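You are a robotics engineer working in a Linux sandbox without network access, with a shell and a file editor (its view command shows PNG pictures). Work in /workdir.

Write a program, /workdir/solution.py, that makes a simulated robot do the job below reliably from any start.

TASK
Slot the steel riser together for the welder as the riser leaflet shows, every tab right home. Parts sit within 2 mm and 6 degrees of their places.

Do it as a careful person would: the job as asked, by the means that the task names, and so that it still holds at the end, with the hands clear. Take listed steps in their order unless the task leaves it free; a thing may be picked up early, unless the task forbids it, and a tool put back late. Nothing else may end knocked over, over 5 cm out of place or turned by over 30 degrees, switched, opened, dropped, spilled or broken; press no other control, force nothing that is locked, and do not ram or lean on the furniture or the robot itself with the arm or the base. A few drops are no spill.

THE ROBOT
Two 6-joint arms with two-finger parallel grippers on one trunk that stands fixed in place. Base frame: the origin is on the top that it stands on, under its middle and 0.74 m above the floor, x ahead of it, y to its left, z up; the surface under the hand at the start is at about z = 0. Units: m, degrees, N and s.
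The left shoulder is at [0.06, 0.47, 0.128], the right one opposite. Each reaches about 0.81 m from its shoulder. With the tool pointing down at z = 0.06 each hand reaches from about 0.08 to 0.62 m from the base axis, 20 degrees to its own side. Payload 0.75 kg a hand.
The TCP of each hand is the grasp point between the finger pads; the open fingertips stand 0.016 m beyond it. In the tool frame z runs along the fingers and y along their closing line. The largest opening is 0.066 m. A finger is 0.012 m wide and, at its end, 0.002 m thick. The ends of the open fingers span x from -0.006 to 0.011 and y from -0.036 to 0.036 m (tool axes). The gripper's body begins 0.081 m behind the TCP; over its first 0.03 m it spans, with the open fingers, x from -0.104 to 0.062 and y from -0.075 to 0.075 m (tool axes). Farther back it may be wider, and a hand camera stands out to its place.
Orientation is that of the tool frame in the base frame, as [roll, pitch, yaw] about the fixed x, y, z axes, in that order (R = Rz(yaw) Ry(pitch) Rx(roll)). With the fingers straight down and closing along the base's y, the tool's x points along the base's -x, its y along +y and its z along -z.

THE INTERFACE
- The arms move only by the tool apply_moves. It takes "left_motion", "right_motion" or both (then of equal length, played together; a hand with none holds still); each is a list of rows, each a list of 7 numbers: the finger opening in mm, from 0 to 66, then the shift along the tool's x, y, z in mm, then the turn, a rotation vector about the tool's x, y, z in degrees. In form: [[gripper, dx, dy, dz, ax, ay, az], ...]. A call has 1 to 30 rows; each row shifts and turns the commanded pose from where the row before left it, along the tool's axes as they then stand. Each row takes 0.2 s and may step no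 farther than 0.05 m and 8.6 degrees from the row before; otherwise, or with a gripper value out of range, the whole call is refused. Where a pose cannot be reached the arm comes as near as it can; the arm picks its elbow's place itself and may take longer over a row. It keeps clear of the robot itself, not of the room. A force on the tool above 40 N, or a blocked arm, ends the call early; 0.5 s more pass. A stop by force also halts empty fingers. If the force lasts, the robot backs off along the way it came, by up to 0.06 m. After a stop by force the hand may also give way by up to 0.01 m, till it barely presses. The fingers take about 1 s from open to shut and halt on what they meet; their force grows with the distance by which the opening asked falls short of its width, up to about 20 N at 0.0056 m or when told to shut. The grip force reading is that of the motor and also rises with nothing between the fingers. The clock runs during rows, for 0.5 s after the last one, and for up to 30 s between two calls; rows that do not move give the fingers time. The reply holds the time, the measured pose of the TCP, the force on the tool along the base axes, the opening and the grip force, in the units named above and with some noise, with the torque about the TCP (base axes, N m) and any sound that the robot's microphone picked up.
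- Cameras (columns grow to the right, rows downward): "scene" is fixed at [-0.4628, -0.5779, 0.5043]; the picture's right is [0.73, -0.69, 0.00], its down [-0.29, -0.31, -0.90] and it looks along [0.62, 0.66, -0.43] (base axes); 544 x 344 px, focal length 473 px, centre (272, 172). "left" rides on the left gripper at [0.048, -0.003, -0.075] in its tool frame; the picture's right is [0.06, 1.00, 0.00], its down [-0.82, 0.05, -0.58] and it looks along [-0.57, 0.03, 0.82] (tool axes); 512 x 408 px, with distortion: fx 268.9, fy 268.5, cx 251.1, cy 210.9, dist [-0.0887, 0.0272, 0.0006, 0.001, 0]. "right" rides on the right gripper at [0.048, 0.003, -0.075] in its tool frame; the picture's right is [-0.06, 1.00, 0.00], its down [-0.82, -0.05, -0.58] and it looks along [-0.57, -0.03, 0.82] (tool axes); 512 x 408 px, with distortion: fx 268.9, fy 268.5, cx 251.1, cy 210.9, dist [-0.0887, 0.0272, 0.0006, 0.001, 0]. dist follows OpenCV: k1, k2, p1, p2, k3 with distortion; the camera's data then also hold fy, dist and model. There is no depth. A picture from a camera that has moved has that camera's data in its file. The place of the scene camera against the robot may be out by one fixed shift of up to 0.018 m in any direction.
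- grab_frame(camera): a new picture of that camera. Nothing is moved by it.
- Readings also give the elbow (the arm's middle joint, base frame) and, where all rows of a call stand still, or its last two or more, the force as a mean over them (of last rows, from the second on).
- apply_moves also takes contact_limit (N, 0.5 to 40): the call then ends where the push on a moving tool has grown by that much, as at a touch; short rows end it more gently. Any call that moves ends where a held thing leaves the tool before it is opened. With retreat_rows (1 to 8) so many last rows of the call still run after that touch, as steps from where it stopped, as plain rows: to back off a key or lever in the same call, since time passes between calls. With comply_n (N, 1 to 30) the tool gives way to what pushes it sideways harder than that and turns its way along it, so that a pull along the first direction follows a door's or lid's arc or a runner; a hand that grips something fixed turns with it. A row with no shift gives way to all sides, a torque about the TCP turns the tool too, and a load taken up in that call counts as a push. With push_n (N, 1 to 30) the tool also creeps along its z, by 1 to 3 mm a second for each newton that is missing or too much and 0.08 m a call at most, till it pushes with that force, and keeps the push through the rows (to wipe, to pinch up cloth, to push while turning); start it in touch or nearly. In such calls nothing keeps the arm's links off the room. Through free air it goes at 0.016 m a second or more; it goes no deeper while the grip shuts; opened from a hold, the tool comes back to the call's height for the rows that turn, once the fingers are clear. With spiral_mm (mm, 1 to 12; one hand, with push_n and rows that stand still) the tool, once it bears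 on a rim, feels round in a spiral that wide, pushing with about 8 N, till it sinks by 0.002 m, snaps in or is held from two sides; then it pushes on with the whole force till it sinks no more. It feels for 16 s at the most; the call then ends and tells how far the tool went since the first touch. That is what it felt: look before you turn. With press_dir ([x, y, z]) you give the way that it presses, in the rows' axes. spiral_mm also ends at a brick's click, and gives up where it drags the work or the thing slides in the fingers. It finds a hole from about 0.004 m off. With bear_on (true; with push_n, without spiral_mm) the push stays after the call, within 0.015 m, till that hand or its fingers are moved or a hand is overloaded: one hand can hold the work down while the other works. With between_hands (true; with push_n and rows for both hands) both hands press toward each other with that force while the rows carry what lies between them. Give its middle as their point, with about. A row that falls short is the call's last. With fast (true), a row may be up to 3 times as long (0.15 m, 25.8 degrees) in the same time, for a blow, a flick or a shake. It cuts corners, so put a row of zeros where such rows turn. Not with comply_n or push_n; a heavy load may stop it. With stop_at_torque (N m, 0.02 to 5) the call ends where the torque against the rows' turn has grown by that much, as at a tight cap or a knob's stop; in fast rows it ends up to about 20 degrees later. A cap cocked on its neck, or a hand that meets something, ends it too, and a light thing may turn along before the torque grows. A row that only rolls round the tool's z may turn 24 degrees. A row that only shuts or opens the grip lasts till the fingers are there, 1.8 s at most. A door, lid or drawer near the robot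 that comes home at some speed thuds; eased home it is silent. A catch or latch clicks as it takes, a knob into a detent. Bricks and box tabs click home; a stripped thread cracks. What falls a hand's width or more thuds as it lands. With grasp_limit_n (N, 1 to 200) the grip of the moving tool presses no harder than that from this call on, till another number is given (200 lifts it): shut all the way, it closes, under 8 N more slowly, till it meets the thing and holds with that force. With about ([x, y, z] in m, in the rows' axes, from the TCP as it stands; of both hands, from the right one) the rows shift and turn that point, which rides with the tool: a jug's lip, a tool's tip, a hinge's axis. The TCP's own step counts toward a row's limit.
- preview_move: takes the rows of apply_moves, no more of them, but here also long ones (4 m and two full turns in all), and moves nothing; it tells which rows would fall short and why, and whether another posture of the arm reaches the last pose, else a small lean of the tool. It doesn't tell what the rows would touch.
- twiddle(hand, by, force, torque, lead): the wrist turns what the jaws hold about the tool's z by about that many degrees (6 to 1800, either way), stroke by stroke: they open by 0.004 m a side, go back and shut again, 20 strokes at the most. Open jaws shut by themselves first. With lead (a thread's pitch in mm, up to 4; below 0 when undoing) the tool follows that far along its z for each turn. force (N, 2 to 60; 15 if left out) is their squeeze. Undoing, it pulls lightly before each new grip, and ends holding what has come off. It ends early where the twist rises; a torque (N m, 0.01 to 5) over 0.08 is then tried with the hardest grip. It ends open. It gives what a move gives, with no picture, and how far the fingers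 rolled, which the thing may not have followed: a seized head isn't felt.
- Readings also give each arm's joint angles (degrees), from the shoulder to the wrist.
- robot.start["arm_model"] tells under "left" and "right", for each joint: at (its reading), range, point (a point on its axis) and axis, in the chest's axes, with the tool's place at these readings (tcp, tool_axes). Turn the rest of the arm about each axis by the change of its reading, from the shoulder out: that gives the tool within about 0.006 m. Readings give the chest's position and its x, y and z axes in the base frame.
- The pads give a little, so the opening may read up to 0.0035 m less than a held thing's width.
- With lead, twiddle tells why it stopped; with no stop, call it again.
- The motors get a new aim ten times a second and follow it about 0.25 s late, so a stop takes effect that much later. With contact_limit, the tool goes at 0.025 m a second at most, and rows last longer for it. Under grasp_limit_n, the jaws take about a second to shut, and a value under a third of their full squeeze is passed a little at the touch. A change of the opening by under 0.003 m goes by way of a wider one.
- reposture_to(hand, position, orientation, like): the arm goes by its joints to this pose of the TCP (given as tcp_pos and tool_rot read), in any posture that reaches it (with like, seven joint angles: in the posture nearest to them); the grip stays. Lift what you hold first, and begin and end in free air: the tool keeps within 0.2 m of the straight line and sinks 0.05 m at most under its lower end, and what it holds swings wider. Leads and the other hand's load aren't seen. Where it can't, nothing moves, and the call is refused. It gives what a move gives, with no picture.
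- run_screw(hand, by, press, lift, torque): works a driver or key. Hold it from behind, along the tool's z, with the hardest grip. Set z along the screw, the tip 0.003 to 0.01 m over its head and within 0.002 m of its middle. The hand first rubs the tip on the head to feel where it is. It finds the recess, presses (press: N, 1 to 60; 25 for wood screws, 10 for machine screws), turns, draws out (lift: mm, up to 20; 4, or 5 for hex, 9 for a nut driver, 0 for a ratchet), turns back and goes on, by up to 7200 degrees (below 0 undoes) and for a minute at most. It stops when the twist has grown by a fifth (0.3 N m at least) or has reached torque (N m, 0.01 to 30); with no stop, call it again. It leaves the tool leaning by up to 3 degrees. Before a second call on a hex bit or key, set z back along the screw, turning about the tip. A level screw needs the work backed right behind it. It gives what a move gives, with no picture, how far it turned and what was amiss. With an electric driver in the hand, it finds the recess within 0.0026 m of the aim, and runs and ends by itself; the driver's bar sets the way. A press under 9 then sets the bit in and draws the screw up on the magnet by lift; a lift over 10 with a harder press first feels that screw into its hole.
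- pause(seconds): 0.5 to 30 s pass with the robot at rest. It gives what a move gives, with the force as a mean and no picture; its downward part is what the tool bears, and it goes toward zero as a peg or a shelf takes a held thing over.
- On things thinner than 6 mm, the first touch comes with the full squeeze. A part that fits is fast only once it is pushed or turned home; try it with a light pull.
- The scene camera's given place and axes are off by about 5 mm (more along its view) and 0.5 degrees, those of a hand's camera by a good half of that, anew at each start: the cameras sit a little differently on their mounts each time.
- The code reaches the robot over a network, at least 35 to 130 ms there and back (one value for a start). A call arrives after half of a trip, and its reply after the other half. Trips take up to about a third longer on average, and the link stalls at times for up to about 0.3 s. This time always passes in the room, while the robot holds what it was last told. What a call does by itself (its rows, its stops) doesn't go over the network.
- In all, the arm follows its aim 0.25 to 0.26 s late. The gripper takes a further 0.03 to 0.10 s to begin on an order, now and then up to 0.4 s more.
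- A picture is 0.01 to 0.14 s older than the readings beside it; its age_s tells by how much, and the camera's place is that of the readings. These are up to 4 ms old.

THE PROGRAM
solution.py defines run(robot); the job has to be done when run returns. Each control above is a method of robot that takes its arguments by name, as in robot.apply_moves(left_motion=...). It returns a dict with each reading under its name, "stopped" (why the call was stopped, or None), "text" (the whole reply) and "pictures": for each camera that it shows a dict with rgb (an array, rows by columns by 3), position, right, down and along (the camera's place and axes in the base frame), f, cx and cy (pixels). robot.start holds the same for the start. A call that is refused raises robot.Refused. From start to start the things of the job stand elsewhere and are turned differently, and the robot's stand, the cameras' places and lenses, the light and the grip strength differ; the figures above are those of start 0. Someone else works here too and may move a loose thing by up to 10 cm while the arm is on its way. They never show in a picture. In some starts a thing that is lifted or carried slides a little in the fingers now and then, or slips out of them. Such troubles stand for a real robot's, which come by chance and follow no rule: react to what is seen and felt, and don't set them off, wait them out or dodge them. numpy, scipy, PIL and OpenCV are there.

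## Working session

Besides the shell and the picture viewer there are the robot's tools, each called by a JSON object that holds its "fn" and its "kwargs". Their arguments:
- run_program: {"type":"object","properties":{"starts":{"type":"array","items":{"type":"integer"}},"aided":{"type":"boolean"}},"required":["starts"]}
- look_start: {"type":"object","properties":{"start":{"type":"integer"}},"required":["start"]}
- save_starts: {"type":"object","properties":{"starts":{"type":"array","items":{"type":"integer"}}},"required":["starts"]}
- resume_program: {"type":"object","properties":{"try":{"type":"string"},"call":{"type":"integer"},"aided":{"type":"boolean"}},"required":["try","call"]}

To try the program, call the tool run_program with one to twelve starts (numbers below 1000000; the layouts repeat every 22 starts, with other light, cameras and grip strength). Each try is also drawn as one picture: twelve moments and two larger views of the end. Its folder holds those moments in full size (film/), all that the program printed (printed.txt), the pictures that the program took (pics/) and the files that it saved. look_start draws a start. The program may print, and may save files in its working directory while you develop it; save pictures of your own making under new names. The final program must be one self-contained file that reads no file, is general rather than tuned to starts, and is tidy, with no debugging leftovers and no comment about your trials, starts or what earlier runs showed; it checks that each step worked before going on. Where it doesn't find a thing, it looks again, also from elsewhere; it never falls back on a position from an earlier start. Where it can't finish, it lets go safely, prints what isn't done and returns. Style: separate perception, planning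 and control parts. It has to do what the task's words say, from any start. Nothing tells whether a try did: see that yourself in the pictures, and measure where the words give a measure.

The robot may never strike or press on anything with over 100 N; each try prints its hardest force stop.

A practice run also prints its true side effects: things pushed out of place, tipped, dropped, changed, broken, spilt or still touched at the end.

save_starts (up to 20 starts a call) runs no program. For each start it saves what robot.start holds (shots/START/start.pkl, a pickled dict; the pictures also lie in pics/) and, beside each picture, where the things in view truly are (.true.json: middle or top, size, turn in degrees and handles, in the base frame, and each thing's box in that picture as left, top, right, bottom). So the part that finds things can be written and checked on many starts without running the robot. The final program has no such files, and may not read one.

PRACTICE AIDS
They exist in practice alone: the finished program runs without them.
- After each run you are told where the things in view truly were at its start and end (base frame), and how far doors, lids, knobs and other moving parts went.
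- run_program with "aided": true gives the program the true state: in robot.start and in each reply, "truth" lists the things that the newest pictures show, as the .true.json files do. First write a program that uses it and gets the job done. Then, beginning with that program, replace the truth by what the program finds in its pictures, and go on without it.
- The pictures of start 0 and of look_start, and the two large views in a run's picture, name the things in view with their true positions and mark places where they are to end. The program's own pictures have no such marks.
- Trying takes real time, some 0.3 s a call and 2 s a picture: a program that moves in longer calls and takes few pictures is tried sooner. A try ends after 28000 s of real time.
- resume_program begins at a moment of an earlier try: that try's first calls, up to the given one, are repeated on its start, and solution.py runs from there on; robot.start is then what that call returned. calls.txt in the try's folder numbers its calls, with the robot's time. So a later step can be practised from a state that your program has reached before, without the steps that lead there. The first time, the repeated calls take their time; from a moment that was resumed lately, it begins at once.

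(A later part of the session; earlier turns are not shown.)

```bash
cd /workdir && cat src/f_bench.py
```

```text
# ======================================================================================
# Perception of the bench: what stands where.
# ======================================================================================

WORK_AREA = np.array([(-90.0, -440.0), (440.0, 440.0)])
ON_LEVEL = spread((8, 8, 1.0), (0.4, 0.4, 5))
STANDING = spread((3, 3, 1.0), (1, 1, 10))
AT_REST = spread((0.5, 0.5, 0.25), (0.7, 0.5, 0.8))
SET_DOWN = spread(2.0, 3.0)
IN_FINGERS = spread((2, 0.3, 2), (0.6, 3, 0.6))
FALLEN = spread(5.0, 8.0)
CAMERA_DOUBT = spread(1.5, 0.3)

TABLE = Body("table")
FIXTURES = Body("robot", Shape(
    rod((0, 0, 0), (0, 0, 38), 49), rod((0, 0, 38), (0, 0, 68), 42), rod((0, 0, 60), (-8, 0, 95), 30), rod((0, 0, 70), (-140, 0, 520), 20),
    *(rod((60, y, 0), (60, y, height), radius) for y in (-470, 470) for height, radius in ((20, 105), (85, 65), (160, 40))),
    *(Hull(box_corners((-115, 0), (y - 52, y + 52), (0, 70))) for y in (-470, 470))))


class Part(Body):
    """A part of the kit: loose, in a rack, or on the work."""

    def __init__(self, kind, at, base=None):
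        super().__init__(kind.name, kind.shape, at)
        self.kind = kind
        self.base = base  # the rack or sole plate that holds it
        self.seat = None  # the seat in which it was seen to be home

    @property
    def middle(self):
        return apply(self.pose, self.kind.middle)


def set_poses(things, poses):
    for thing, at in zip(things, poses):
        thing.pose = at


def nearest(point, others):
    """Which of some points, seen from above, is so close to this one that both must be the same thing?"""
    distances = [np.linalg.norm((point - other)[:2]) for other in others]
    return int(np.argmin(distances)) if min(distances, default=np.inf) < 18 else None


def credible(part, share):
    """Do the views bear a find out? More is asked at the ends of the bench, where other people's things stand."""
    return share > (0.68 if abs(part.middle[1]) > 410 else 0.53 if part.kind.round else 0.55)


def spots(step, centre=None, reach=0.0):
    """A grid of places on the bench top: all of the work area, or round a centre."""
    low, high = WORK_AREA if centre is None else (centre[:2] - reach, centre[:2] + reach)
    return np.stack(np.meshgrid(*(np.arange(a, b + step / 2, step) for a, b in zip(low, high)), [0.0]), -1).reshape(-1, 3)


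def relief(bodies):
    """A function that tells how high some bodies reach over any points."""
    corner, cell = WORK_AREA[0] - 200, 2.0
    heights = np.zeros(((WORK_AREA[1] + 200 - corner)[::-1] / cell).astype(int), np.float32)
    for corners in sorted((apply(body.pose, hull.corners) for body in bodies for hull in body.shape.hulls), key=lambda c: c[:, 2].max()):
        cv2.fillConvexPoly(heights, cv2.convexHull(np.round((corners[:, :2] - corner) / cell).astype(np.int32)), float(corners[:, 2].max()))

    def over(points):
        column, row = np.moveaxis(np.clip((points[..., :2] - corner) / cell + 0.5, 0, np.array(heights.shape[::-1]) - 1).astype(int), -1, 0)
        return heights[row, column]

    return over


def sweep(views, shape, places, postures, slack, count, lifts=0.0, apart=None):
    """The likeliest poses of a shape that is set down at any of some places in any of some postures.

    It may be lifted by a height for each posture and place.
    """
    size = np.linalg.norm(np.subtract(*shape.bounds))
    offsets = np.broadcast_to(places + np.multiply.outer(lifts, UP), (len(postures), len(places), 3))
    values, cover = np.zeros(offsets.shape[:2]), np.full(len(places), 0.5)
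    for view in views:
        shown = np.flatnonzero(view.shows(places, -size / 4) if size < 100 else view.frames(places, -size / 4))
        cover[shown] += size < 100
        tiles = np.unique(np.floor(places[shown, :2] / max(90, size)), axis=0, return_inverse=True)[1].ravel()
        for members in (shown[tiles == tile] for tile in np.unique(tiles)):
            centre = places[members].mean(0)
            moves = np.tile(np.eye(4), (len(members), 1, 1))
            for k, posture in enumerate(postures):
                moves[:, :3, 3] = offsets[k, members] - centre
                edges = world_edges(view, [Body("", shape, pose(centre) @ posture)], most=int(np.clip(size / 2, 40, 110)))
                values[k, members] += scores(view, edges, moves, slack)
    values /= np.sqrt(cover)
    best = np.unravel_index(np.argsort(-values, None)[:3000], values.shape)
    poses = np.array(postures)[best[0]]
    poses[:, :3, 3] += offsets[best]
    return best_apart(poses, values[best], box_corners(*np.transpose(shape.bounds)), count, apart or max(size / 4, 24))


def level_doubt(body, sigma):
    """The covariance of a body's twist, given standard deviations along the axes of the bench."""
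    return about(pose(rotation=body.pose[:3, :3].T), sigma)


def snap(views, bodies, moves, slack, scenery=(), reluctance=0.0):
    """Move some bodies together by whichever of many moves (world poses) matches the views best."""
    corners = apply(bodies[0].pose, box_corners(*np.transpose(bodies[0].shape.bounds)))
    travel = np.linalg.norm(corners @ moves[:, :3, :3].transpose(0, 2, 1) + moves[:, None, :3, 3] - corners, axis=2).mean(1)
    values = sum(scores(view, world_edges(view, bodies, scenery), moves, slack) for view in views) - reluctance * travel
    best = moves[np.argmax(values)]
    for body in bodies:
        body.pose = best @ body.pose


def moves_about(frame, *axes):
    return frame @ grid(*axes) @ inv(frame)


def line_up(view, bodies, scenery, reach):
    """Shift a view by up to some mm so that it roughly matches known bodies."""
    centre = pose(bodies[0].pose[:3, 3], view.pose[:3, :3])
    step = np.clip(np.linalg.norm(centre[:3, 3] - view.eye) / 80, 1.5, 3)
    moves = moves_about(centre, (reach, step), (reach, step), (min(reach, 12), 3 * step), 0, 0, (min(reach / 5, 6), step))
    view.pose = inv(moves[scores(view, world_edges(view, bodies, scenery), moves, 5).argmax()]) @ view.pose


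def register(view, bodies, scenery, reach):
    """Find a view's pose against known bodies, from up to some mm off."""
    expected = view.pose.copy()
    line_up(view, bodies, scenery, reach)
    return Fit([view], scenery).look(view, bodies).tie(view, spread(reach, reach / 4), expected).solve((8, 5, 3, 2, 2))


class Bench:
    """All that is known to be on the bench."""

    def __init__(self):
        self.sole = self.leaflet = None
        self.racks, self.parts = {}, []
        self.astray = []  # racks or the work that have been moved
        self.leads = []  # where things were last seen that have not yet been looked for there
        self.searches = 0  # how many there have been since a thing was last lost

    def bodies(self):
        return [body for body in (self.sole, self.leaflet, *self.racks.values(), *self.parts) if body is not None]

    def scenery(self, but=()):
        """All that may hide a thing or be in a hand's way, except some bodies."""
        return [body for body in (FIXTURES, *self.bodies()) if body not in but]

    def group(self, base):
        return [base] + [part for part in self.parts if part.base is base]

    def find_sole(self, view):
        """Look for the sole plate in a view whose pose may be some degrees out."""
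        best, turns = (0.45, None), [shift(0, 0, SOLE_TOP) @ turn("z", yaw) for yaw in range(0, 180, 7)]
        believed = view.pose.copy()
        for at in sweep([view], SOLE, spots(9), turns, 8, 5):
            sole, view.pose = Body("sole plate", SOLE, at), believed
            share, count = register(view, [sole], [], 15).agreement()
            if count > 120 and share > best[0]:
                best = share, believed @ inv(view.pose) @ at
        view.pose = believed
        if best[1] is not None:
            self.sole = Body("sole plate", SOLE, shift(*best[1][:2, 3], SOLE_TOP) @ turn("z", heading(best[1])))
        return self.sole is not None

    def settle_on(self, views, body, scenery=None, sigma=ON_LEVEL):
        """Fit a body that rests on a level; how far the views bear it out, and with how many edges."""
        fit = Fit([body], self.scenery() if scenery is None else scenery).tie(body, level_doubt(body, sigma))
        for view in views:
            fit.look(view, [body])
        return fit.solve((5, 3, 2)).agreement()

    def find_leaflet(self, views):
        for at in sweep(views, LEAFLET, spots(12), [turn("z", yaw) for yaw in range(-150, -25, 5)], 7, 2):
            leaflet = Body("leaflet", LEAFLET, at)
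            snap(views, [leaflet], moves_about(at, (12, 3), (9, 3), 0, 0, 0, (6, 1.5)), 3, self.scenery())
            share, count = self.settle_on(views, leaflet)
            if share > 0.55 and count > 90:
                self.leaflet = leaflet
                return

    def locate(self, base, views, places):
        """Look for a rack or the work with all that it holds, view by view till a match is plain; whether it was found.

        Each match is checked in all views, both loaded and as if bare.
        """
        group, best = self.group(base), (0.0, None)
        loaded = Shape(*(Shape(body.shape, frame=inv(base.pose) @ body.pose) for body in group))
        scenery = self.scenery(group)
        postures = [shift(0, 0, base.pose[2, 3]) @ turn("z", yaw) for yaw in range(0, 360, 8)]
        for view in itertools.takewhile(lambda _: best[0] < 1.35, views):
            for at in [base.pose, *sweep([view], loaded, places, postures, 7, 3)]:
                body = Body(base.name, loaded, at)
                snap([view], [body], moves_about(at, (9, 3), (9, 3), 0, 0, 0, (6, 1.5)), 3)
                if self.settle_on([view], body, scenery)[0] > 0.45:
                    share, count = self.settle_on(views, body, scenery)
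                    bare = self.settle_on(views, Body(base.name, base.shape, body.pose), [*scenery, body])[0]
                    if max(share, bare) > 0.56 and count > 400 and share + bare > best[0]:
                        best = share + bare, body.pose @ inv(base.pose)
        for body in group if best[1] is not None else ():
            body.pose = best[1] @ body.pose
        return best[1] is not None

    def find_rack(self, name, views):
        shape, contents = RACKS[name]
        rack, known = Body(name, shape), self.parts
        self.parts = known + [Part(kind, place, rack) for kind, place in contents]
        if self.locate(rack, views, spots(10)):
            self.racks[name] = rack
        else:
            self.parts = known

    def levels(self, places):
        """The places, each raised to the top of the rack or level plate under it."""
        tops = [part for part in self.parts if part.kind is TOPS and lean(part.pose) < 5]
        return places + np.outer(relief([self.sole, *self.racks.values(), *tops])(places), UP)

    def novelty(self, part, views):
        """How well a part matches those edges in some views that nothing known accounts for."""
        return sum(scores(view, world_edges(view, [part], self.scenery()), np.eye(4)[None], 2)[0] for view in views) / max(len(views), 1)

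    def guess(self, kind, postures, views, spot):
        """How far the views bear out the best fit of a round part near a spot, and that part."""
        views, fits = [view for view in views if view.shows(spot[None], -10)[0]], []
        for at in sweep(views, kind.shape, self.levels(spots(3, spot, 15)), postures, 3, min(len(postures), 3), apart=9):
            part = Part(kind, at)
            snap(views, [part], moves_about(pose(at[:3, 3]), (3, 1), (3, 1), 0, 0, 0, (10, 10) if len(postures) > 1 else 0), 2)
            share, count = self.settle_on(views, part, sigma=STANDING)
            doubt = 0.8 * max(0.2 - self.novelty(part, views), 0) + 0.01 * abs(part.pose[2, 3] - at[2, 3])
            fits.append((share * min(count / 80, 1) - doubt, part))
        return max(fits, key=lambda fit: fit[0])

    def find_round_parts(self, views, wanted, places, tip):
        """Look for some loose round parts, standing, lying or upended, wherever their outline fits when they are tipped so far."""
        known, sites, guesses, things = [part.middle for part in self.parts if part.kind.round or part.seat is None], [], [], []
        for kind in dict.fromkeys(wanted):
            for at in sweep(views, kind.shape, self.levels(places), kind.postures(tip, 24), 3, 7):
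                if nearest(apply(at, kind.middle), known + sites) is None:
                    sites.append(apply(at, kind.middle))
        for site in sites:
            here = [self.guess(kind, kind.postures(0), views, site) for kind in ROUND_KINDS]
            if (0 if tip else 0.27) < max(share for share, _ in here) < 0.65:
                here += [self.guess(kind, kind.postures(roll), views, site) for kind in ROUND_KINDS for roll in kind.rolls]
            guesses += [(share, part) for share, part in here if credible(part, share) and nearest(part.middle, known) is None]
        for share, part in sorted(guesses, key=lambda guess: -guess[0]):
            k = nearest(part.middle, [middle for middle, _, _ in things])
            if k is None:
                things.append((part.middle, share, {part.kind: (share, part)}))
            elif share > things[k][1] - 0.06:
                things[k][2].setdefault(part.kind, (share, part))
        table = np.array([[fits.get(kind, (0,))[0] for kind in wanted] for _, _, fits in things]).reshape(len(things), len(wanted))
        self.parts += [things[i][2][wanted[j]][1] for i, j in zip(*linear_sum_assignment(table, maximize=True)) if table[i, j]]

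    def home_in(self, views, part, scenery):
        """Fit a flat part that may be off along and about any axis, with the same answer as from settle_on."""
        moves = moves_about(part.pose @ pose(part.kind.middle), (9, 3), (6, 3), (6, 3), (12, 6), (8, 4), (8, 4))
        snap(views, [part], moves, 3, scenery)
        return self.settle_on(views, part, scenery, FALLEN)

    def find_fallen(self, kind, views, starts):
        """Fit a part from each of some poses, go on with the likeliest fits, and keep the one that explains most."""
        fits, scenery = [], self.scenery()
        for part in (Part(kind, at) for at in starts):
            snap(views, [part], moves_about(pose(part.middle), (6, 2), (6, 2), (4, 4), 0, 0, (6, 3)), 3, scenery)
            fits.append((*self.settle_on(views, part, scenery, FALLEN), self.novelty(part, views), part))
        for part in [copy.copy(fit[3]) for fit in sorted(fits, key=lambda fit: -fit[2])[:4] if not kind.round]:
            for _ in range(2):
                fits.append((*self.home_in(views, part, scenery), self.novelty(part, views), copy.copy(part)))
        fits = [(novelty, part) for share, count, novelty, part in fits if credible(part, share) and count > 80 and novelty > 0.08]
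        if fits:
            self.parts.append(max(fits, key=lambda fit: fit[0])[1])

    def tumbles(self, kind, views, places):
        """The likeliest poses of a flat part that lies or leans on whatever is at some places."""
        postures = [at for axis, tips in (("x", kind.rolls), ("y", kind.pitches)) for tip in tips for at in kind.postures(tip, 9, axis)]
        heights = relief(self.bodies())
        feet = [apply(at, kind.skin[thinned(np.arange(len(kind.skin)), 120)]) for at in postures]
        lifts = np.array([np.maximum(heights(places[:, None] + points) - points[:, 2], 0).max(1) for points in feet])
        return sweep(views, kind.shape, places, postures, 6, 10, lifts, 14)

    def take_stock(self, views, centre=None):
        """Look in some views, near a centre or all over the bench, for whatever is missing or has gone astray."""
        self.review([self.sole, *self.racks.values()], views, 0.3)
        for base in list(self.astray):
            if self.locate(base, views, spots(10, centre, 130)):
                self.astray.remove(base)
        self.review([part for part in self.parts if part.base is None], views, 0.4)
        self.review([part for part in self.parts if part.seat is None and part.base not in (None, *self.astray)], views, 0.3)
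        for name in [name for name in RACKS if name not in self.racks]:
            self.find_rack(name, views)
        if self.leaflet is None:
            self.find_leaflet(views)
        for view in views:
            view.discount(self.bodies(), self.bodies())
            for body in filter(None, (FIXTURES, self.leaflet)):
                view.blank(body.shape, body.pose)
        for tip, step in ((0, 3), (90, 4)):
            if any(kind.round for kind in self.missing()):
                self.find_round_parts(views, [kind for kind in self.missing() if kind.round], spots(step, centre, 130), tip)
        for kind in self.missing() if len(self.racks) == len(RACKS) else ():
            slots = [rack.pose @ slot for rack, slot in self.empty_slots(kind)] + [self.sole.pose @ seat for seat in self.empty_seats(kind)]
            self.find_fallen(kind, views, slots + ([] if kind.round else self.tumbles(kind, views, spots(6, centre, 110))))
        for part in self.parts:
            if part.base is None and self.over(part, self.sole):
                part.base = self.sole
                part.seat = next((seat for seat in self.empty_seats(part.kind) if self.is_home(part, self.sole, seat)), None)

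    def check(self, body, views, sigma):
        """A body fitted afresh where it is thought to be, how far some views bear that out, and with how many edges."""
        trial = copy.copy(body)
        return trial, *self.settle_on(views, trial, self.scenery([body]), sigma)

    def review(self, bodies, views, least):
        """Count as lost those of some bodies that the views show well and do not bear out. A flat part may be just askew."""
        for body in bodies:
            trial, share, count = self.check(body, views, STANDING)
            flat = body in self.parts and not body.kind.round
            if flat and count > 300 and share < 0.55 and self.home_in(views, trial, self.scenery([body]))[0] > max(0.6, share + 0.15):
                body.pose = trial.pose
            elif count > 100 and share < least and body not in self.astray:
                self.lose(body)

    def lose(self, body):
        """Take note that a thing is not where it was thought to be; for a part, that casts doubt on its rack."""
        self.leads.append(apply(body.pose, np.mean(body.shape.bounds, 0)))
        self.searches = 0
        if body in self.parts:
            self.parts.remove(body)
            body = body.base if body.base in self.racks.values() else None
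        if body not in (None, *self.astray):
            self.astray.append(body)

    def missing(self):
        """The kinds of the parts that have not been found."""
        return [kind for kind in LEAFLET_ORDER for _ in kind.seats[sum(part.kind is kind for part in self.parts):]]

    def complete(self):
        return self.leaflet is not None and not self.astray and not self.missing()

    def examine(self, views, base, part, pads=None, hints=()):
        """Refit a rack, the work or a lone part with all that it holds, and the views of it.

        If pads is given (their frame, in the part's), the part is in the fingers of the hand that took the first view.
        With hints, it has just been let go near one of these poses. Gives how far the views bear out the base and the part.
        """
        loose = part if pads is not None or hints else None
        group, scenery = [body for body in self.group(base) if body is not loose], self.scenery()
        believed = [view.pose for view in views]
        for view in views:
            line_up(view, group, scenery, 6)
        things, outcomes = [*views, *group] + [loose] * (loose is not None), []
        lined_up = [thing.pose for thing in things]
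        if loose is None:
            starts = [lined_up, believed + lined_up[len(views):]]
        else:
            starts = [[eye, *lined_up[1:-1], at] for eye, at in self.hunches(views, believed[0], loose, pads, hints)]
        for start in starts:
            set_poses(things, start)
            fit = self.refit(views, believed, group, loose, pads)
            borne_out = [[share * min(count / 25, 1) for share, count in (fit.agreement(view, body) for view in views)] for body in (base, part)]
            share, count = fit.agreement(body=part)
            merit = np.mean(borne_out[1]) + sum(fit.agreement(view)[0] for view in views) / 2 + share / 2
            merit -= 0.015 * gap(views[0].pose, believed[0])[0] + 0.02 * len(outcomes)
            outcomes.append((merit, (max(borne_out[0]), share * min(count / 25, 1)), [thing.pose for thing in things]))
        _, shares, poses = max(outcomes, key=lambda outcome: outcome[0])
        set_poses(things, poses)
        return shares

    def hunches(self, views, believed, loose, pads, hints):
        """Pairs of poses of the first camera and the loose part from which a fit is worth starting, likeliest first."""
        eye, at = views[0].pose, loose.pose

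        def snapped(start, frame, *moves):
            part = Part(loose.kind, start)
            snap(views[-1:], [part], moves_about(start @ frame, *moves), 2, self.scenery([loose]), 0.002)
            return part.pose

        if pads is None:
            pairs = [(eye, guess) for guess in (at, *hints, snapped(at, np.eye(4), (3, 1), (3, 1), (9, 1), 0, (9, 3), 0))]
        else:
            carried = snapped(at, np.eye(4), (5, 1), (5, 1), (7, 1), 0, 0, 0)
            pairs = [(believed, at), (eye, eye @ inv(believed) @ at), (carried @ inv(at) @ believed, carried)]
            pairs += [(believed, guess) for guess in (*hints, snapped(at, pads, (8, 1), 0, (12, 1), 0, (30, 2), 0))]
        corners, chosen = box_corners(*np.transpose(loose.shape.bounds)), []
        for pair in pairs:
            if all(max(np.linalg.norm(apply(a, corners) - apply(b, corners), axis=1).max() for a, b in zip(pair, other)) > 1.5 for other in chosen):
                chosen.append(pair)
        return chosen

    def refit(self, views, believed, group, loose, pads):
        base, shown = group[0], group + [loose] * (loose is not None)
        fit = Fit([*views, *shown], self.scenery())
        fit.tie(base, level_doubt(base, STANDING if isinstance(base, Part) else spread((2, 2, 0.5), (0.15, 0.15, 1))))
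        for part in group[1:]:
            fit.tie(part, AT_REST, to=base)
        for view, at in zip(views, believed):
            fit.look(view, shown).tie(view, CAMERA_DOUBT, at)
        if pads is not None:
            fit.tie(loose, about(pads, IN_FINGERS), to=views[0])
        elif loose is not None:
            fit.tie(loose, SET_DOWN, to=base)
        return fit.solve()

    def amiss(self, views):
        """The parts of the work that some views plainly show to be gone or not home."""
        self.examine(views, self.sole, self.sole)
        found = []
        for part in self.group(self.sole)[1:]:
            trial, share, count = self.check(part, views, spread((0.5, 0.5, 2), 1))
            if count > 60 and (share < 0.35 or self.off_seat(trial, self.sole, part.seat)[1] > 2.5):
                found.append(part)
        return found

    def next_kind(self):
        return next((kind for kind in LEAFLET_ORDER if self.empty_seats(kind)), None)

    def spare(self, kind):
        return [part for part in self.parts if part.kind is kind and part.seat is None]

    def empty_seats(self, kind):
        return [seat for seat in kind.seats if not any(part.seat is seat for part in self.parts)]

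    def empty_slots(self, kind):
        """The free places for a kind in the racks."""
        slots = [(rack, slot) for name, rack in self.racks.items() for one, slot in RACKS[name][1] if one is kind]
        taken = [part.pose[:3, 3] for part in self.parts if part.base is not None or part.pose[2, 3] < 25]
        return [(rack, slot) for rack, slot in slots if nearest((rack.pose @ slot)[:3, 3], taken) is None]

    @staticmethod
    def over(part, base):
        low, high = base.shape.bounds
        return bool(np.all(np.abs(apply(inv(base.pose), part.middle) - (low + high) / 2)[:2] < (high - low)[:2] / 2))

    def place_of(self, kind, base, seat):
        """Where a seat is, leaning toward the parts that locate it as they truly sit."""
        below = [part for part in self.parts if part.kind is kind.rests_on and part.seat is not None and part.base is base]
        if not below:
            return base.pose @ seat
        poses = [inv(self.sole.pose) @ part.pose for part in below]
        x, y = np.mean([at[:2, 3] - part.seat[:2, 3] for at, part in zip(poses, below)], axis=0)
        yaw = 0 if kind.round else np.mean([wrap(heading(at) - heading(part.seat), 180) for at, part in zip(poses, below)])
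        return self.sole.pose @ shift(0.75 * x, 0.75 * y) @ turn("z", 0.75 * yaw) @ seat

    @staticmethod
    def off_seat(part, base, seat):
        """How far a part is from a seat: sideways and upward (mm), and in angle (degrees)."""
        off = inv(base.pose @ seat) @ part.pose
        angle = lean(off) if part.kind.round else min(gap(off, turn("z", yaw))[1] for yaw in part.kind.turns)
        return np.hypot(off[0, 3], off[1, 3]), off[2, 3], angle

    def is_home(self, part, base, seat):
        aside, above, angle = self.off_seat(part, base, seat)
        return aside < (2.5 if base is self.sole else 6) and abs(above) < 1.9 and angle < 4.5
```

```bash
cd /workdir && cat exlib4.py; echo ------; cat t4.py; echo ------; cat t3.py; echo -----; cat r15.py; echo ----; cat r14.py
```

```text
import pickle,time,traceback,sys
np.set_printoptions(precision=1,suppress=True,linewidth=200)
LOG=[];MOVES=[];LOOKS=[];OUT=open('ex.txt','w');T0=time.time();CUR={}
def P(*a): print(*a,file=OUT,flush=True)
RGB=open('rgb.bin','wb')
def stash(p):
    RGB.write(np.ascontiguousarray(p['rgb'],np.uint8).tobytes()); RGB.flush(); return dict(p,rgb=len(LOG))
def tw(T):
    t=to_twist(T); return '('+' '.join(f'{v:.1f}' for v in t[:3])+' | '+' '.join(f'{v:.1f}' for v in t[3:]/DEG)+')'
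def now(): return f"[{CUR['job'].link.reading['time']:.0f}s #{CUR.get('calls',0)}]"
class Spy:
    def __init__(s,robot): s.robot=robot; s.start=robot.start; s.Refused=robot.Refused
    def __getattr__(s,name):
        f=getattr(s.robot,name)
        def call(**k):
            r=f(**k); CUR['calls']=CUR.get('calls',0)+1
            if name=='preview_move': return r
            CUR['reply']=r
            if r.get('stopped') or 'out of reach' in r.get('text',''): P('STOP',now(),name,r.get('stopped'),[l for l in r['text'].split('\n') if ':' not in l[:26] or 'reach' in l])
            if 'sound' in r.get('text','').lower(): P('SOUND',now(),[l for l in r['text'].split('\n') if 'sound' in l.lower()])
            return r
        return call
def wrap_method(cls,name):
    def deco(f):
        old=getattr(cls,name); setattr(cls,name,lambda *a,**k:f(old,*a,**k))
    return deco
@wrap_method(Arm,'picture')
def _(old,self):
    v=old(self); r=CUR['reply']; v.index=len(LOG)
    LOG.append(dict(tag=CUR.get('tag',''),side=self.side,pic=stash(r['pictures'][self.side]),pose=v.pose.copy(),tools={a.side:a.tool for a in self.link.arms},widths={a.side:a.width for a in self.link.arms},
       seat=self.model.seat,q={a.side:a.q for a in self.link.arms},truth=r.get('truth'),time=self.link.reading['time'],late=gap(View(r['pictures'][self.side]).pose,self.chain.forward(self.q)@self.model.mount)))
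    return v
@wrap_method(Arm,'send')
def _(old,self,aims,*o):
    a0,q0=self.aim.copy(),self.q.copy()
    try: return old(self,aims,*o)
    finally: MOVES.append(dict(side=self.side,a0=a0,q0=q0,aims=np.array(aims),q=self.q.copy(),load=self.load,t=self.link.reading['time'],f=self.value('ft_force'),w=self.width,tag=CUR.get('tag',''),by=sys._getframe(2).f_code.co_name,goal=CUR.pop('goal',None),tool=self.tool,call=CUR.get('calls')))
@wrap_method(Arm,'nudge')
def _(old,self,tool,*a,**k):
    CUR['goal']=self.joints_for(tool,self.q); old(self,tool,*a,**k); e=apply(self.tool,self.tip)-apply(tool,self.tip)
    CUR.setdefault('trace',[]).append(f"{e[0]:.1f},{e[1]:.1f},{e[2]:.1f}/{gap(self.tool,tool)[1]:.1f}")
@wrap_method(Arm,'creep')
def _(old,self,*a,**k):
    CUR['trace']=[]
    try: return old(self,*a,**k)
    finally: P('    creep',' '.join(CUR['trace']))
@wrap_method(Arm,'sink')
def _(old,self,tool,*a,**k):
    n=len(MOVES); f0=np.array(self.value('ft_force')); tip=self.tip; r=None
    try: r=old(self,tool,*a,**k); return r
    finally: P('    sink',self.unstrained is not None,' '.join("%.1f,%.1f,%.1f"%tuple(apply(m['tool'],tip)-apply(tool,tip))+f"f{m['f'][2]-f0[2]:.0f}" for m in MOVES[n:]))
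@wrap_method(Arm,'take')
def _(old,self,part,grasp):
    try: old(self,part,grasp)
    finally: P('  take',now(),f'width {self.width:.1f}',self.held and tw(self.grip@grasp.tool))
def state(b): return [(x.name,x.pose.copy(),getattr(getattr(x,'base',None),'name',None),getattr(x,'seat',None)) for x in b.bodies()]
@wrap_method(Bench,'examine')
def _(old,self,views,base,part,pads=None,hints=(),*a,**k):
    B=self.bodies(); rec=dict(views=[v.index for v in views],poses=[v.pose.copy() for v in views],state=state(self),base=B.index(base),loose=B.index(part),pads=pads,hints=hints,tag=CUR.get('tag',''))
    plan=CUR.get('plan'); p0=part.pose.copy(); t=time.process_time()
    CUR['fits']=0; fit=old(self,views,base,part,pads,hints,*a,**k); rec['after']=state(self); rec['poses_after']=[v.pose.copy() for v in views]; LOOKS.append(rec)
    s='%.2f %.2f h%d cam '%(*fit,CUR['fits'])+' '.join('%.1f'%gap(v.pose,p)[0] for v,p in zip(views,rec['poses']))
    if pads is not None: s+=' slip '+tw(inv(pads)@inv(inv(rec['poses'][0])@p0)@inv(views[0].pose)@part.pose@pads)
    s+=' seat '+tw(inv(plan.base.pose@plan.seat@turn('z',plan.turn))@part.pose) if len(views)>1 and plan and part is plan.part else ' moved '+tw(inv(p0)@part.pose)
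    P(f'  look {len(LOOKS)-1} {now()}',s,f'cpu {time.process_time()-t:.1f}'); return fit
STOCKS=[]
@wrap_method(Bench,'take_stock')
def _(old,self,views,centre=None):
    B=self.bodies(); t=time.process_time(); STOCKS.append(dict(views=[v.index for v in views],poses=[v.pose.copy() for v in views],state=state(self),centre=centre,astray=[b.name for b in self.astray]))
    old(self,views,centre); STOCKS[-1]['after']=state(self)
    P('STOCK',len(STOCKS)-1,now(),len(views),'views',centre,'found',[(b.name[-6:],b.pose[:3,3].round().tolist(),round(lean(b.pose)),getattr(b,'seat',None) is not None) for b in self.bodies() if b not in B],'missing',[k.name for k in self.missing()],f'cpu {time.process_time()-t:.0f}')
@wrap_method(Bench,'amiss')
def _(old,self,views):
    r=old(self,views); P('AMISS',now(),len(views),[p.name for p in r]); return r
@wrap_method(Job,'search')
def _(old,self): CUR['tag']='search'; snapshot(); return old(self)
@wrap_method(Job,'inspect')
def _(old,self): CUR['tag']='inspect'; snapshot(); return old(self)
@wrap_method(Job,'set_down')
def _(old,self,plan): CUR['plan']=plan; CUR['tag']='set down'; snapshot(); P('SETDOWN',now(),plan.seat[:3,3],lean(plan.seat)); return old(self,plan)
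@wrap_method(Arm,'feel')
def _(old,self): old(self); P('FEEL',now(),[l for l in CUR['reply']['text'].split('\n') if ':' not in l[:26]])
@wrap_method(Bench,'refit')
def _(old,self,*a,**k): CUR['fits']=CUR.get('fits',0)+1; return old(self,*a,**k)
@wrap_method(Job,'pick')
def _(old,self,plan):
    snapshot(); CUR['plan']=plan; CUR['tag']='pick '+plan.part.name; P('PICK',now(),plan.part.name,plan.arm.side,plan.part.pose[:3,3],'seat',plan.base.name,plan.seat[:3,3],f'lean {lean(plan.part.pose@turn("z",plan.spin)@plan.grasp.tool@DOWN):.0f} width {plan.grasp.width} price {plan.price:.0f}')
    return old(self,plan)
@wrap_method(Job,'place')
def _(old,self,plan,*a,**k):
    CUR['plan']=plan; CUR['tag']='place '+plan.part.name; snapshot(); P('PLACE',now()); r=old(self,plan,*a,**k); P('HOME',now(),plan.part.name,np.array(self.bench.off_seat(plan.part,plan.base,plan.seat))); return r
@wrap_method(Job,'survey')
def _(old,self):
    CUR['tag']='survey'; old(self)
    CUR['errors']=[a.model.errors.copy() for a in self.arms]
SNAPS={}
def snapshot():
    job=CUR['job']; B=job.bench.bodies()
    SNAPS[CUR.get('calls',0)]=dict(state=state(job.bench),leads=list(job.bench.leads),searches=job.bench.searches,reading={k:v for k,v in job.link.reading.items() if k!='pictures'},arms=[dict({k:copy.deepcopy(getattr(a,k)) for k in ('q','aim','band','way','lead','opening','grip','drift','fumbles','unstrained')},grasp=a.grasp and dataclasses.asdict(a.grasp),held=B.index(a.held) if a.held in B else None,errors=a.model.errors.copy()) for a in job.arms])
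_init=Trouble.__init__
def _noisy(self,*a):
    _init(self,*a); P('TROUBLE',now(),*a); snapshot()
Trouble.__init__=_noisy
def bench_of(state):
    b=Bench(); named={}; KINDS={k.name:k for k in LEAFLET_ORDER}
    for name,at,base,seat in state:
        if name in KINDS:
            p=Part(KINDS[name],at.copy(),named.get(base)); b.parts.append(p)
            if seat is not None: p.seat=min(p.kind.seats,key=lambda s:np.abs(s-seat).sum())
        elif name in RACKS: named[name]=b.racks[name]=Body(name,RACKS[name][0],at.copy())
        elif name=='sole plate': named[name]=b.sole=Body(name,SOLE,at.copy())
        else: b.leaflet=Body(name,LEAFLET,at.copy())
    return b
def restore(robot,folder,call):
    D=pickle.load(open(f'/workdir/runs/{folder}/log.pkl','rb')); snap=D['snaps'][call]; spy=Spy(robot); spy.start=D['start']
    CUR['job']=job=Job(spy); CUR['calls']=call; CUR['errors']=D['errors']; CUR['start']=D['start']
    job.bench.__dict__.update(bench_of(snap['state']).__dict__); B=job.bench.bodies()
    for a,s in zip(job.arms,snap['arms']):
        a.model.errors=s['errors'].copy()
        for k in ('q','aim','band','way','lead','opening','grip','drift'): setattr(a,k,s[k])
        a.held=None if s['held'] is None else B[s['held']]
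        a.fumbles=s.get('fumbles',0); a.unstrained=s.get('unstrained')
        a.grasp=Grasp(**s['grasp']) if s.get('grasp') else a.held and Grasp(inv(a.grip),a.held.kind.width,min(a.held.kind.width+11,OPEN),0)
    job.bench.leads=snap.get('leads',[x for x in [snap.get('last_seen')] if x is not None]); job.bench.searches=snap.get('searches',0)
    job.link.reading=snap['reading']; P('RESUMED',folder,call,[np.array(robot.start[a.side+'_tcp_pos'])*1000-np.array(a.value('tcp_pos'))*1000 for a in job.arms])
    job.surveyed=True
    return job
RESUME=None
def trial(job): job.run()
def run(robot):
    CUR['job']=job=restore(robot,*RESUME) if RESUME else Job(Spy(robot))
    try: trial(job)
    except Impasse as e: P('IMPASSE',e)
    except Exception: P(traceback.format_exc()); print('CRASH',traceback.format_exc()[-300:])
    finally:
        P('END',now(),f'real {time.time()-T0:.0f}')
        pickle.dump(dict(pics=LOG,moves=MOVES,looks=LOOKS,stocks=STOCKS,snaps=SNAPS,start=CUR.get('start') or dict(robot.start),errors=CUR.get('errors')),open('log.pkl','wb'))
------
RESUME=('044_start141',628)
def trial(job):
    job.attempt(job.advance)
------

import zlib
DROPS={}
def rng():
    if 'rng' not in CUR: CUR['rng']=np.random.default_rng([zlib.crc32(np.ascontiguousarray(CUR['job'].link.robot.start['pictures']['left']['rgb']).tobytes()),SEED])
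    return CUR['rng']
SEED=1; CHANCE={'short bush':0.03,'gusset':0.08,'cheek plate':0.4,'cross web':0.3,'top plate':0.95,'tall boss':0.2,'brass pilot':0.1}
@wrap_method(Arm,'follow')
def _(old,self,joints,gently=False):
    if self.held is not None and not gently:
        key=(self.held.name,len(CUR['job'].bench.empty_seats(self.held.kind)))
        n=DROPS.get(key,0)
        if n>=0:
            drop=rng().random()<CHANCE[key[0]]*(1,0.5,0)[n]; DROPS[key]=n+1 if drop else -1
            if drop:
                cut=int(rng().integers(0,max(min(len(joints)-1,19),1)))
                if cut: old(self,joints[:cut])
                P('DROP',now(),self.held.name,cut,len(joints),self.held.pose[:3,3])
                self.opening=min(self.grasp.width+8,OPEN); old(self,joints[cut:cut+2]); self.set_fingers(0.0)
                raise Trouble('not dropped')
    return old(self,joints,gently)
@wrap_method(Job,'tour')
def _(old,self,looks):
    v=old(self,looks)
    T={}
    for w in v:
        for t in LOG[w.index]['truth'] or []: T[(t['name'],tuple(t['centre']))]=t
    known=[apply(b.pose,np.mean(b.shape.bounds,0)) for b in self.bench.parts]
    P('TRUTH',[(t['name'],(np.array(t['centre'])*1000).round().tolist(),t.get('tilt'),t['yaw']) for t in T.values() if t['name'].split()[-1] in('bush','gusset','plate','web','boss','pilot') and 'sole' not in t['name'] and min(np.linalg.norm(np.array(t['centre'])*1000-k) for k in known)>12])
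    return v
-----
from q9 import *
np.set_printoptions(legacy='1.25')
for s in sys.argv[1:]:
    s,i=s.split(','); R=Replay('runs/'+s); b,views,c=stock_of(R,int(i)); b.astray=[x for x in b.bodies() if x.name in R.D['stocks'][int(i)].get('astray',[])]; b.take_stock(views,c)
    job=job2(R,R.D['stocks'][int(i)]['after']); job.bench.__dict__.update(b.__dict__); part=job.bench.spare(job.bench.next_kind())[0]
    t=time.process_time(); p=job.planner.next_step(part.kind)
    print(s,part.name,part.middle.round(),round(lean(part.pose)),'|',tell(p),p and (p.grasp.opening,(p.grasp.tool@PADS)[:3,3].round()),'%.0f s'%(time.process_time()-t),flush=True)
    if not p: explain(job,part,True)
----
from p3 import *
import time
np.set_printoptions(legacy='1.25')
for spec in sys.argv[1:]:
    run,i=spec.split(','); R=Replay('runs/'+run); b,views,c=stock_of(R,int(i)); B=b.bodies(); P0={x:x.pose for x in B}; t=time.process_time()
    b.astray=[x for x in B if x.name in R.D['stocks'][int(i)].get('astray',[])]
    b.take_stock(views,c)
    def tr(p):
        T=[t for v in views for t in R.pics[v.index]['truth'] or [] if p.name in t['name']]
        t=min(T,key=lambda t:np.linalg.norm(np.array(t['centre'])*1000-p.middle),default=None)
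        return t and ((np.array(t['centre'])*1000).round().tolist(),t.get('tilt'))
    print(spec,len(views),[(p.name,p.middle.round().tolist(),round(lean(p.pose)),'T',tr(p)) for p in b.parts if (p not in B or gap(p.pose,P0[p])[1]>2) and (int(i) or p.kind.round)],'missing',[k.name for k in b.missing()],'%.0f'%(time.process_time()-t),flush=True)
```

```bash
cd /workdir && sed -n 1,330p src/h_control.py
```

```text
# ======================================================================================
# Control: the two arms.
# ======================================================================================


class Trouble(Exception):
    """A step did not work."""


class Astray(Trouble):
    """A thing is not where it was thought to be."""

    def __init__(self, body):
        super().__init__(f"the {body.name} is not where it was")
        self.body = body


class Impasse(Exception):
    """The job cannot go on."""


class Link:
    """The robot and its newest readings."""

    def __init__(self, robot):
        self.robot, self.reading = robot, robot.start
        self.arms = [Arm(self, side) for side in ("left", "right")]

    def ask(self, control, **arguments):
        try:
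            return getattr(self.robot, control)(**arguments)
        except self.robot.Refused as refusal:
            raise Trouble(f"the robot refused a call: {refusal}") from refusal

    def act(self, control, **arguments):
        self.reading = self.ask(control, **arguments)
        for arm in self.arms:
            arm.read()
            if self.reading["stopped"]:
                arm.start_afresh()
        return self.reading


class Arm:
    """One arm. Poses given to it and by it are true ones; its model turns them into motor terms."""

    # Friction gives each joint a dead band: it moves only once its aim leads it by about this much.
    DEAD_BAND = np.array([0.16, 0.75, 0.42, 0.18, 0.2, 0.2]) * DEG
    # The least error for which a joint's aim is taken across its dead band.
    WORTH_TURNING = np.array([0.04, 0.12, 0.18, 0.3, 0.25, 0.4]) * DEG
    # The usual middle of the dead band, which the arm's weight shifts.
    SAG = np.array([0, -0.5, -0.2, 0, 0, 0]) * DEG
    GAIN = 0.85

    def __init__(self, link, side):
        self.link, self.side, self.sign = link, side, 1 if side == "left" else -1
        self.motion = f"{side}_motion"
        start = link.reading
        self.chain = Chain(start["arm_model"][side], np.array(start["chest position"]) * 1000)
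        self.lens = View(start["pictures"][side])
        self.model = ArmModel(self.chain, inv(self.read_pose()) @ self.lens.pose)
        self.q = self.chain.at.copy()
        self.aim = self.q.copy()
        self.band = self.DEAD_BAND.copy()
        self.way = np.zeros(6)  # the way in which each joint last moved
        self.lead = np.zeros(6)  # how far its aim led it then
        self.unstrained = None  # band, way and lead from before the hand began to press on something
        self.opening = OPEN
        self.held, self.grasp, self.grip = None, None, None  # a part, how it was taken, and its pose in the tool frame
        self.fumbles = 0  # steps that have failed with this part in the fingers
        self.drift = np.eye(4)
        self.cramps = {}

    def value(self, name):
        return self.link.reading[f"{self.side}_{name}"]

    def read_pose(self):
        return pose(np.array(self.value("tcp_pos")) * 1000, Rotation.from_euler("xyz", self.value("tool_rot"), degrees=True).as_matrix())

    def read(self):
        """Joint angles from both the joint and the tool readings, which are rounded differently."""
        q = np.array(self.value("joint angles"))[self.chain.moving] * DEG
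        tool, J = self.chain.jacobian(q)
        weight = 1 / spread(0.08, 0.04)
        rows = np.vstack([J * weight[:, None], np.eye(6) / (0.05 * DEG)])
        self.q = q + np.linalg.lstsq(rows, np.append(to_twist(inv(tool) @ self.read_pose()) * weight, np.zeros(6)), rcond=None)[0]
        if self.held is not None:
            self.held.pose = self.tool @ self.grip

    @property
    def width(self):
        return self.value("width") * 1000

    @property
    def gape(self):
        return self.opening if self.held is None else self.grasp.width

    @property
    def bias(self):
        """How far each joint's aim is from its reading in the middle of its dead band."""
        return self.lead - self.way * self.band

    @property
    def tip(self):
        """The point, in the tool frame, that has to be in the right place."""
        return np.array([PAD_MIDDLE, 0, FINGERTIP]) if self.held is None else self.grip[:3, 3]

    @property
    def load(self):
        return 0.0 if self.held is None else self.held.kind.mass

    @property
    def tool(self):
        return self.drift @ self.model.tool(self.q, self.load)

    def layout(self, q):
        """The true tool pose, joint places and joint axes at some readings."""
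        tool, points, axes = self.chain.layout(q + self.model.bend(q, self.load))
        return self.drift @ pose(self.model.errors[12:15]) @ tool, points, axes

    def joints_for(self, tool, seed=None):
        return self.model.reading_for(inv(self.drift) @ tool, seed, self.load)

    def cramp(self, q, opening, back):
        """A price for a posture near the arm's own foot, by how much nearer the robot would still let it go.

        The hand must also be able to draw back from it by some mm.
        """
        (tool, points, _), key = self.chain.layout(q), (opening, *np.round(q / DEG))
        to_foot = min(((points[0] - point) * (1, 1, 0) for point in (tool[:3, 3], points[4])), key=np.linalg.norm)
        if np.linalg.norm(to_foot) < 250 and key not in self.cramps:
            if self.held is None and self.opening != opening:
                self.set_fingers(opening)
            ends = [tool @ shift(0, 0, -back)] + [pose(spare * (unit(to_foot) - 0.7 * UP)) @ tool for spare in (0, 3, 6, 9, 12)]
            ends = list(itertools.takewhile(lambda end: end is not None, (self.chain.inverse(end, q) for end in ends)))
            rows = self.rows_through([*np.linspace(self.aim, q, 9)[1:-1], *ends], 100)
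            short = re.search(r"fall short: row ([\d, ]*\d)", self.link.ask("preview_move", **{self.motion: rows})["text"])
            first = min([int(row) - 8 for row in short[1].split(",") if int(row) >= 8] + [len(ends)]) if short else len(ends)
            self.cramps[key] = (np.inf, np.inf, 45, 22, 9, 3, 0)[first]
        return self.cramps.get(key, 0)

    def rows_through(self, aims, stride=1):
        rows, last = [], self.chain.forward(self.aim)
        for command in map(self.chain.forward, aims):
            distance, angle = gap(last, command)
            count = int(max(distance / 49, angle / 8.4) / stride) + 1
            for part in [blend(last, command, (k + 1) / count) for k in range(count)]:
                twist = to_twist(inv(last) @ part)
                rows.append([float(v) for v in (self.opening, *twist[:3], *(twist[3:] / DEG))])
                last = part
        return rows

    def send(self, aims, gently=False):
        """Give the motors some aims (joint angles) in turn; whether the robot took all of them as they were.

        Gentle moves are steadier, and yield to a hard push.
        """
        rows = self.rows_through(aims)
        options = {"comply_n": 30} if gently and all(np.abs(row[1:4]).max() > 0.05 for row in rows) else {}
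        for first in range(0, len(rows), 30):
            reply = self.link.act("apply_moves", **{self.motion: rows[first:first + 30]}, **options)
            if reply["stopped"] or "out of reach" in reply["text"]:
                self.start_afresh()
                if reply["stopped"] or gap(*map(self.chain.forward, (self.q + self.bias, aims[-1])))[0] > 15:
                    raise Trouble(f"the {self.side} arm was stopped: {reply['stopped'] or 'out of reach'}")
                return False
        self.aim = aims[-1]
        if any(arm.let_slip() for arm in self.link.arms):
            raise Trouble("a part has left the fingers")
        return True

    def unfold(self):
        """Bend an elbow that is nearly straight. With the wrist held at its stop, it can only give the right way."""
        if self.q[2] < 25 * DEG:
            q = np.where(np.arange(6) == 4, self.chain.limits[:, 1], self.q)
            self.send([q + np.array([0, -1, 2, 0, 0, 0]) * bend * DEG for bend in range(0, 21, 2)])
            self.start_afresh()

    def start_afresh(self):
        """After a call that ended early, the robot counts rows from where the arm has got to."""
        self.aim, self.way, self.lead = self.q.copy(), np.zeros(6), self.SAG
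        self.unstrained = None

    def let_slip(self):
        return self.held is not None and self.width < 2.5

    def follow(self, joints, gently=False):
        """Go along some joint readings, with each joint's aim leading it by its dead band.

        The robot's sum of the rows may wander from ours, so half of any unusual bias is put down to that.
        """
        wander = (self.bias - self.SAG) / 2
        self.aim, self.lead = self.aim - wander, self.lead - wander
        aims, way, bias = [], self.way, self.bias
        for last, q in zip([self.q, *joints], joints):
            way = np.where(np.abs(q - last) > 2 * self.WORTH_TURNING, np.sign(q - last), way)
            aims.append(q + bias + way * self.band)
        if self.send(aims, gently):
            self.way, self.lead = way, self.aim - self.q

    def nudge(self, tool):
        """One small step toward a pose, learning about the dead bands from how it goes."""
        if gap(self.tool, tool)[1] < 0.6:
            tool = pose(apply(tool, self.tip) - self.tool[:3, :3] @ self.tip, self.tool[:3, :3])
        goal = self.joints_for(tool, self.q)
        if goal is None:
            raise Trouble(f"the {self.side} arm cannot reach far enough")
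        error, before = goal - self.q, self.q
        wanted = np.sign(error) * (np.abs(error) > self.WORTH_TURNING)
        lead = np.where((wanted == 0) & (self.way != 0), self.aim - self.q, self.lead + 0.9 * (wanted - self.way) * self.band)
        if not self.send([self.q + self.GAIN * error + lead], True):
            return
        lead, slid = self.aim - self.q, (self.q - before) * np.sign(error) > np.clip(np.abs(error) / 3, 0.03 * DEG, 0.1 * DEG)
        band = np.clip((self.lead - lead) * self.way / 2, 0.4 * self.DEAD_BAND, 1.7 * self.DEAD_BAND)
        turned = wanted * self.way < 0
        self.band = np.where(turned & (slid | (band > 0.9 * self.band)), (self.band + band * np.where(slid, 1, 1.3)) / 2, self.band)
        onward = (np.sign(error) * self.way >= 0) & ((lead - self.lead) * np.sign(error) > 0)
        fresh = slid & ((wanted != 0) | (np.sign(error) == self.way)) | onward
        self.way, self.lead = np.where(fresh, np.sign(error), self.way), np.where(fresh, lead, self.lead)

    def miss(self, tool):
        """How far the tip is from where a pose would have it: sideways and upward (mm), and in angle (degrees)."""
        x, y, z = apply(self.tool, self.tip) - apply(tool, self.tip)
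        return np.hypot(x, y), z, gap(self.tool, tool)[1]

    def creep(self, tool, step, tolerance=None, leeway=np.inf):
        """Go straight to a pose in steps, correcting by the readings. It gives up once it is more than the leeway behind."""
        way = apply(self.tool, self.tip) - apply(tool, self.tip)
        count = max(round(np.linalg.norm(way) / step), 1)
        for station in (pose((1 - k / count) * way) @ tool for k in range(1, count + 1)):
            self.nudge(station)
            if np.hypot(*self.miss(station)[:2]) > leeway:
                return
        for _ in range(5 if tolerance else 0):
            aside, above, angle = self.miss(tool)
            if max(aside, abs(above) / 1.5, angle / 1.2) > tolerance:
                self.nudge(tool)

    def sink(self, tool, step=3.0, patience=9.0):
        """Go down to a pose in steps, steering sideways, unless something holds the hand up by so many mm."""
        lost = 0.0
        while self.miss(tool)[1] > step / 3 and lost < patience:
            if lost < 1.5:
                self.unstrained = self.band, self.way, self.lead
            above = self.miss(tool)[1]
            drop = min(step, max(above, 2.0))
            self.nudge(shift(0, 0, above - drop) @ tool)
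            lost = max(lost + self.GAIN * drop - (above - self.miss(tool)[1]), 0.0)
        if lost < 3:
            self.unstrained = None

    def ease(self):
        """Stop pressing on what has held the hand up."""
        if self.unstrained is not None:
            (self.band, self.way, self.lead), self.unstrained = self.unstrained, None
            self.send([self.q + self.bias], True)

    def feel(self):
        """Press the held part down lightly, and feel round for the hole that it has missed."""
        down = (-UP @ self.tool[:3, :3]).tolist()
        self.link.act("apply_moves", **{self.motion: [[0.0] * 7] * 3}, push_n=6, spiral_mm=4, press_dir=down)
        self.start_afresh()

    def set_fingers(self, opening):
        self.opening = opening
        self.send([self.aim] * 2)

    def take(self, part, grasp):
        """Shut the fingers on a part, which the pads then centre and square up."""
        tool = self.tool
        self.set_fingers(0.0)
        if not -4 < self.width - grasp.width < 2:
            self.set_fingers(grasp.opening)
            raise Astray(part)
        off = to_twist(inv(tool @ PADS) @ part.pose @ grasp.tool @ PADS) * (1, 0, 1, 0, 1, 0)
        self.held, self.grasp, self.grip = part, grasp, PADS @ from_twist(off) @ inv(grasp.tool @ PADS)
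        self.fumbles, part.base = 0, None

    def release(self):
        self.held = None
        self.set_fingers(self.grasp.opening)

    def picture(self):
        """A view from the hand's camera, with the fingers of both hands screened off."""
        view = View(self.link.ask("grab_frame", camera=self.side)["pictures"][self.side])
        view.pose = self.tool @ self.model.seat
        for arm in self.link.arms:
            shape = (fingers if arm is self else whole_hand)(round(max(arm.width, 0)))
            view.screen_off(shape, arm.tool)
            view.blank(shape, arm.tool)
        return view

    def seen_from(self, view):
        """Take a fitted view from the hand's camera as the truth about the hand, and about what it holds."""
        self.drift = view.pose @ inv(self.model.camera(self.q, self.load)[0])
        if self.held is not None:
            self.grip = inv(self.tool) @ self.held.pose
```

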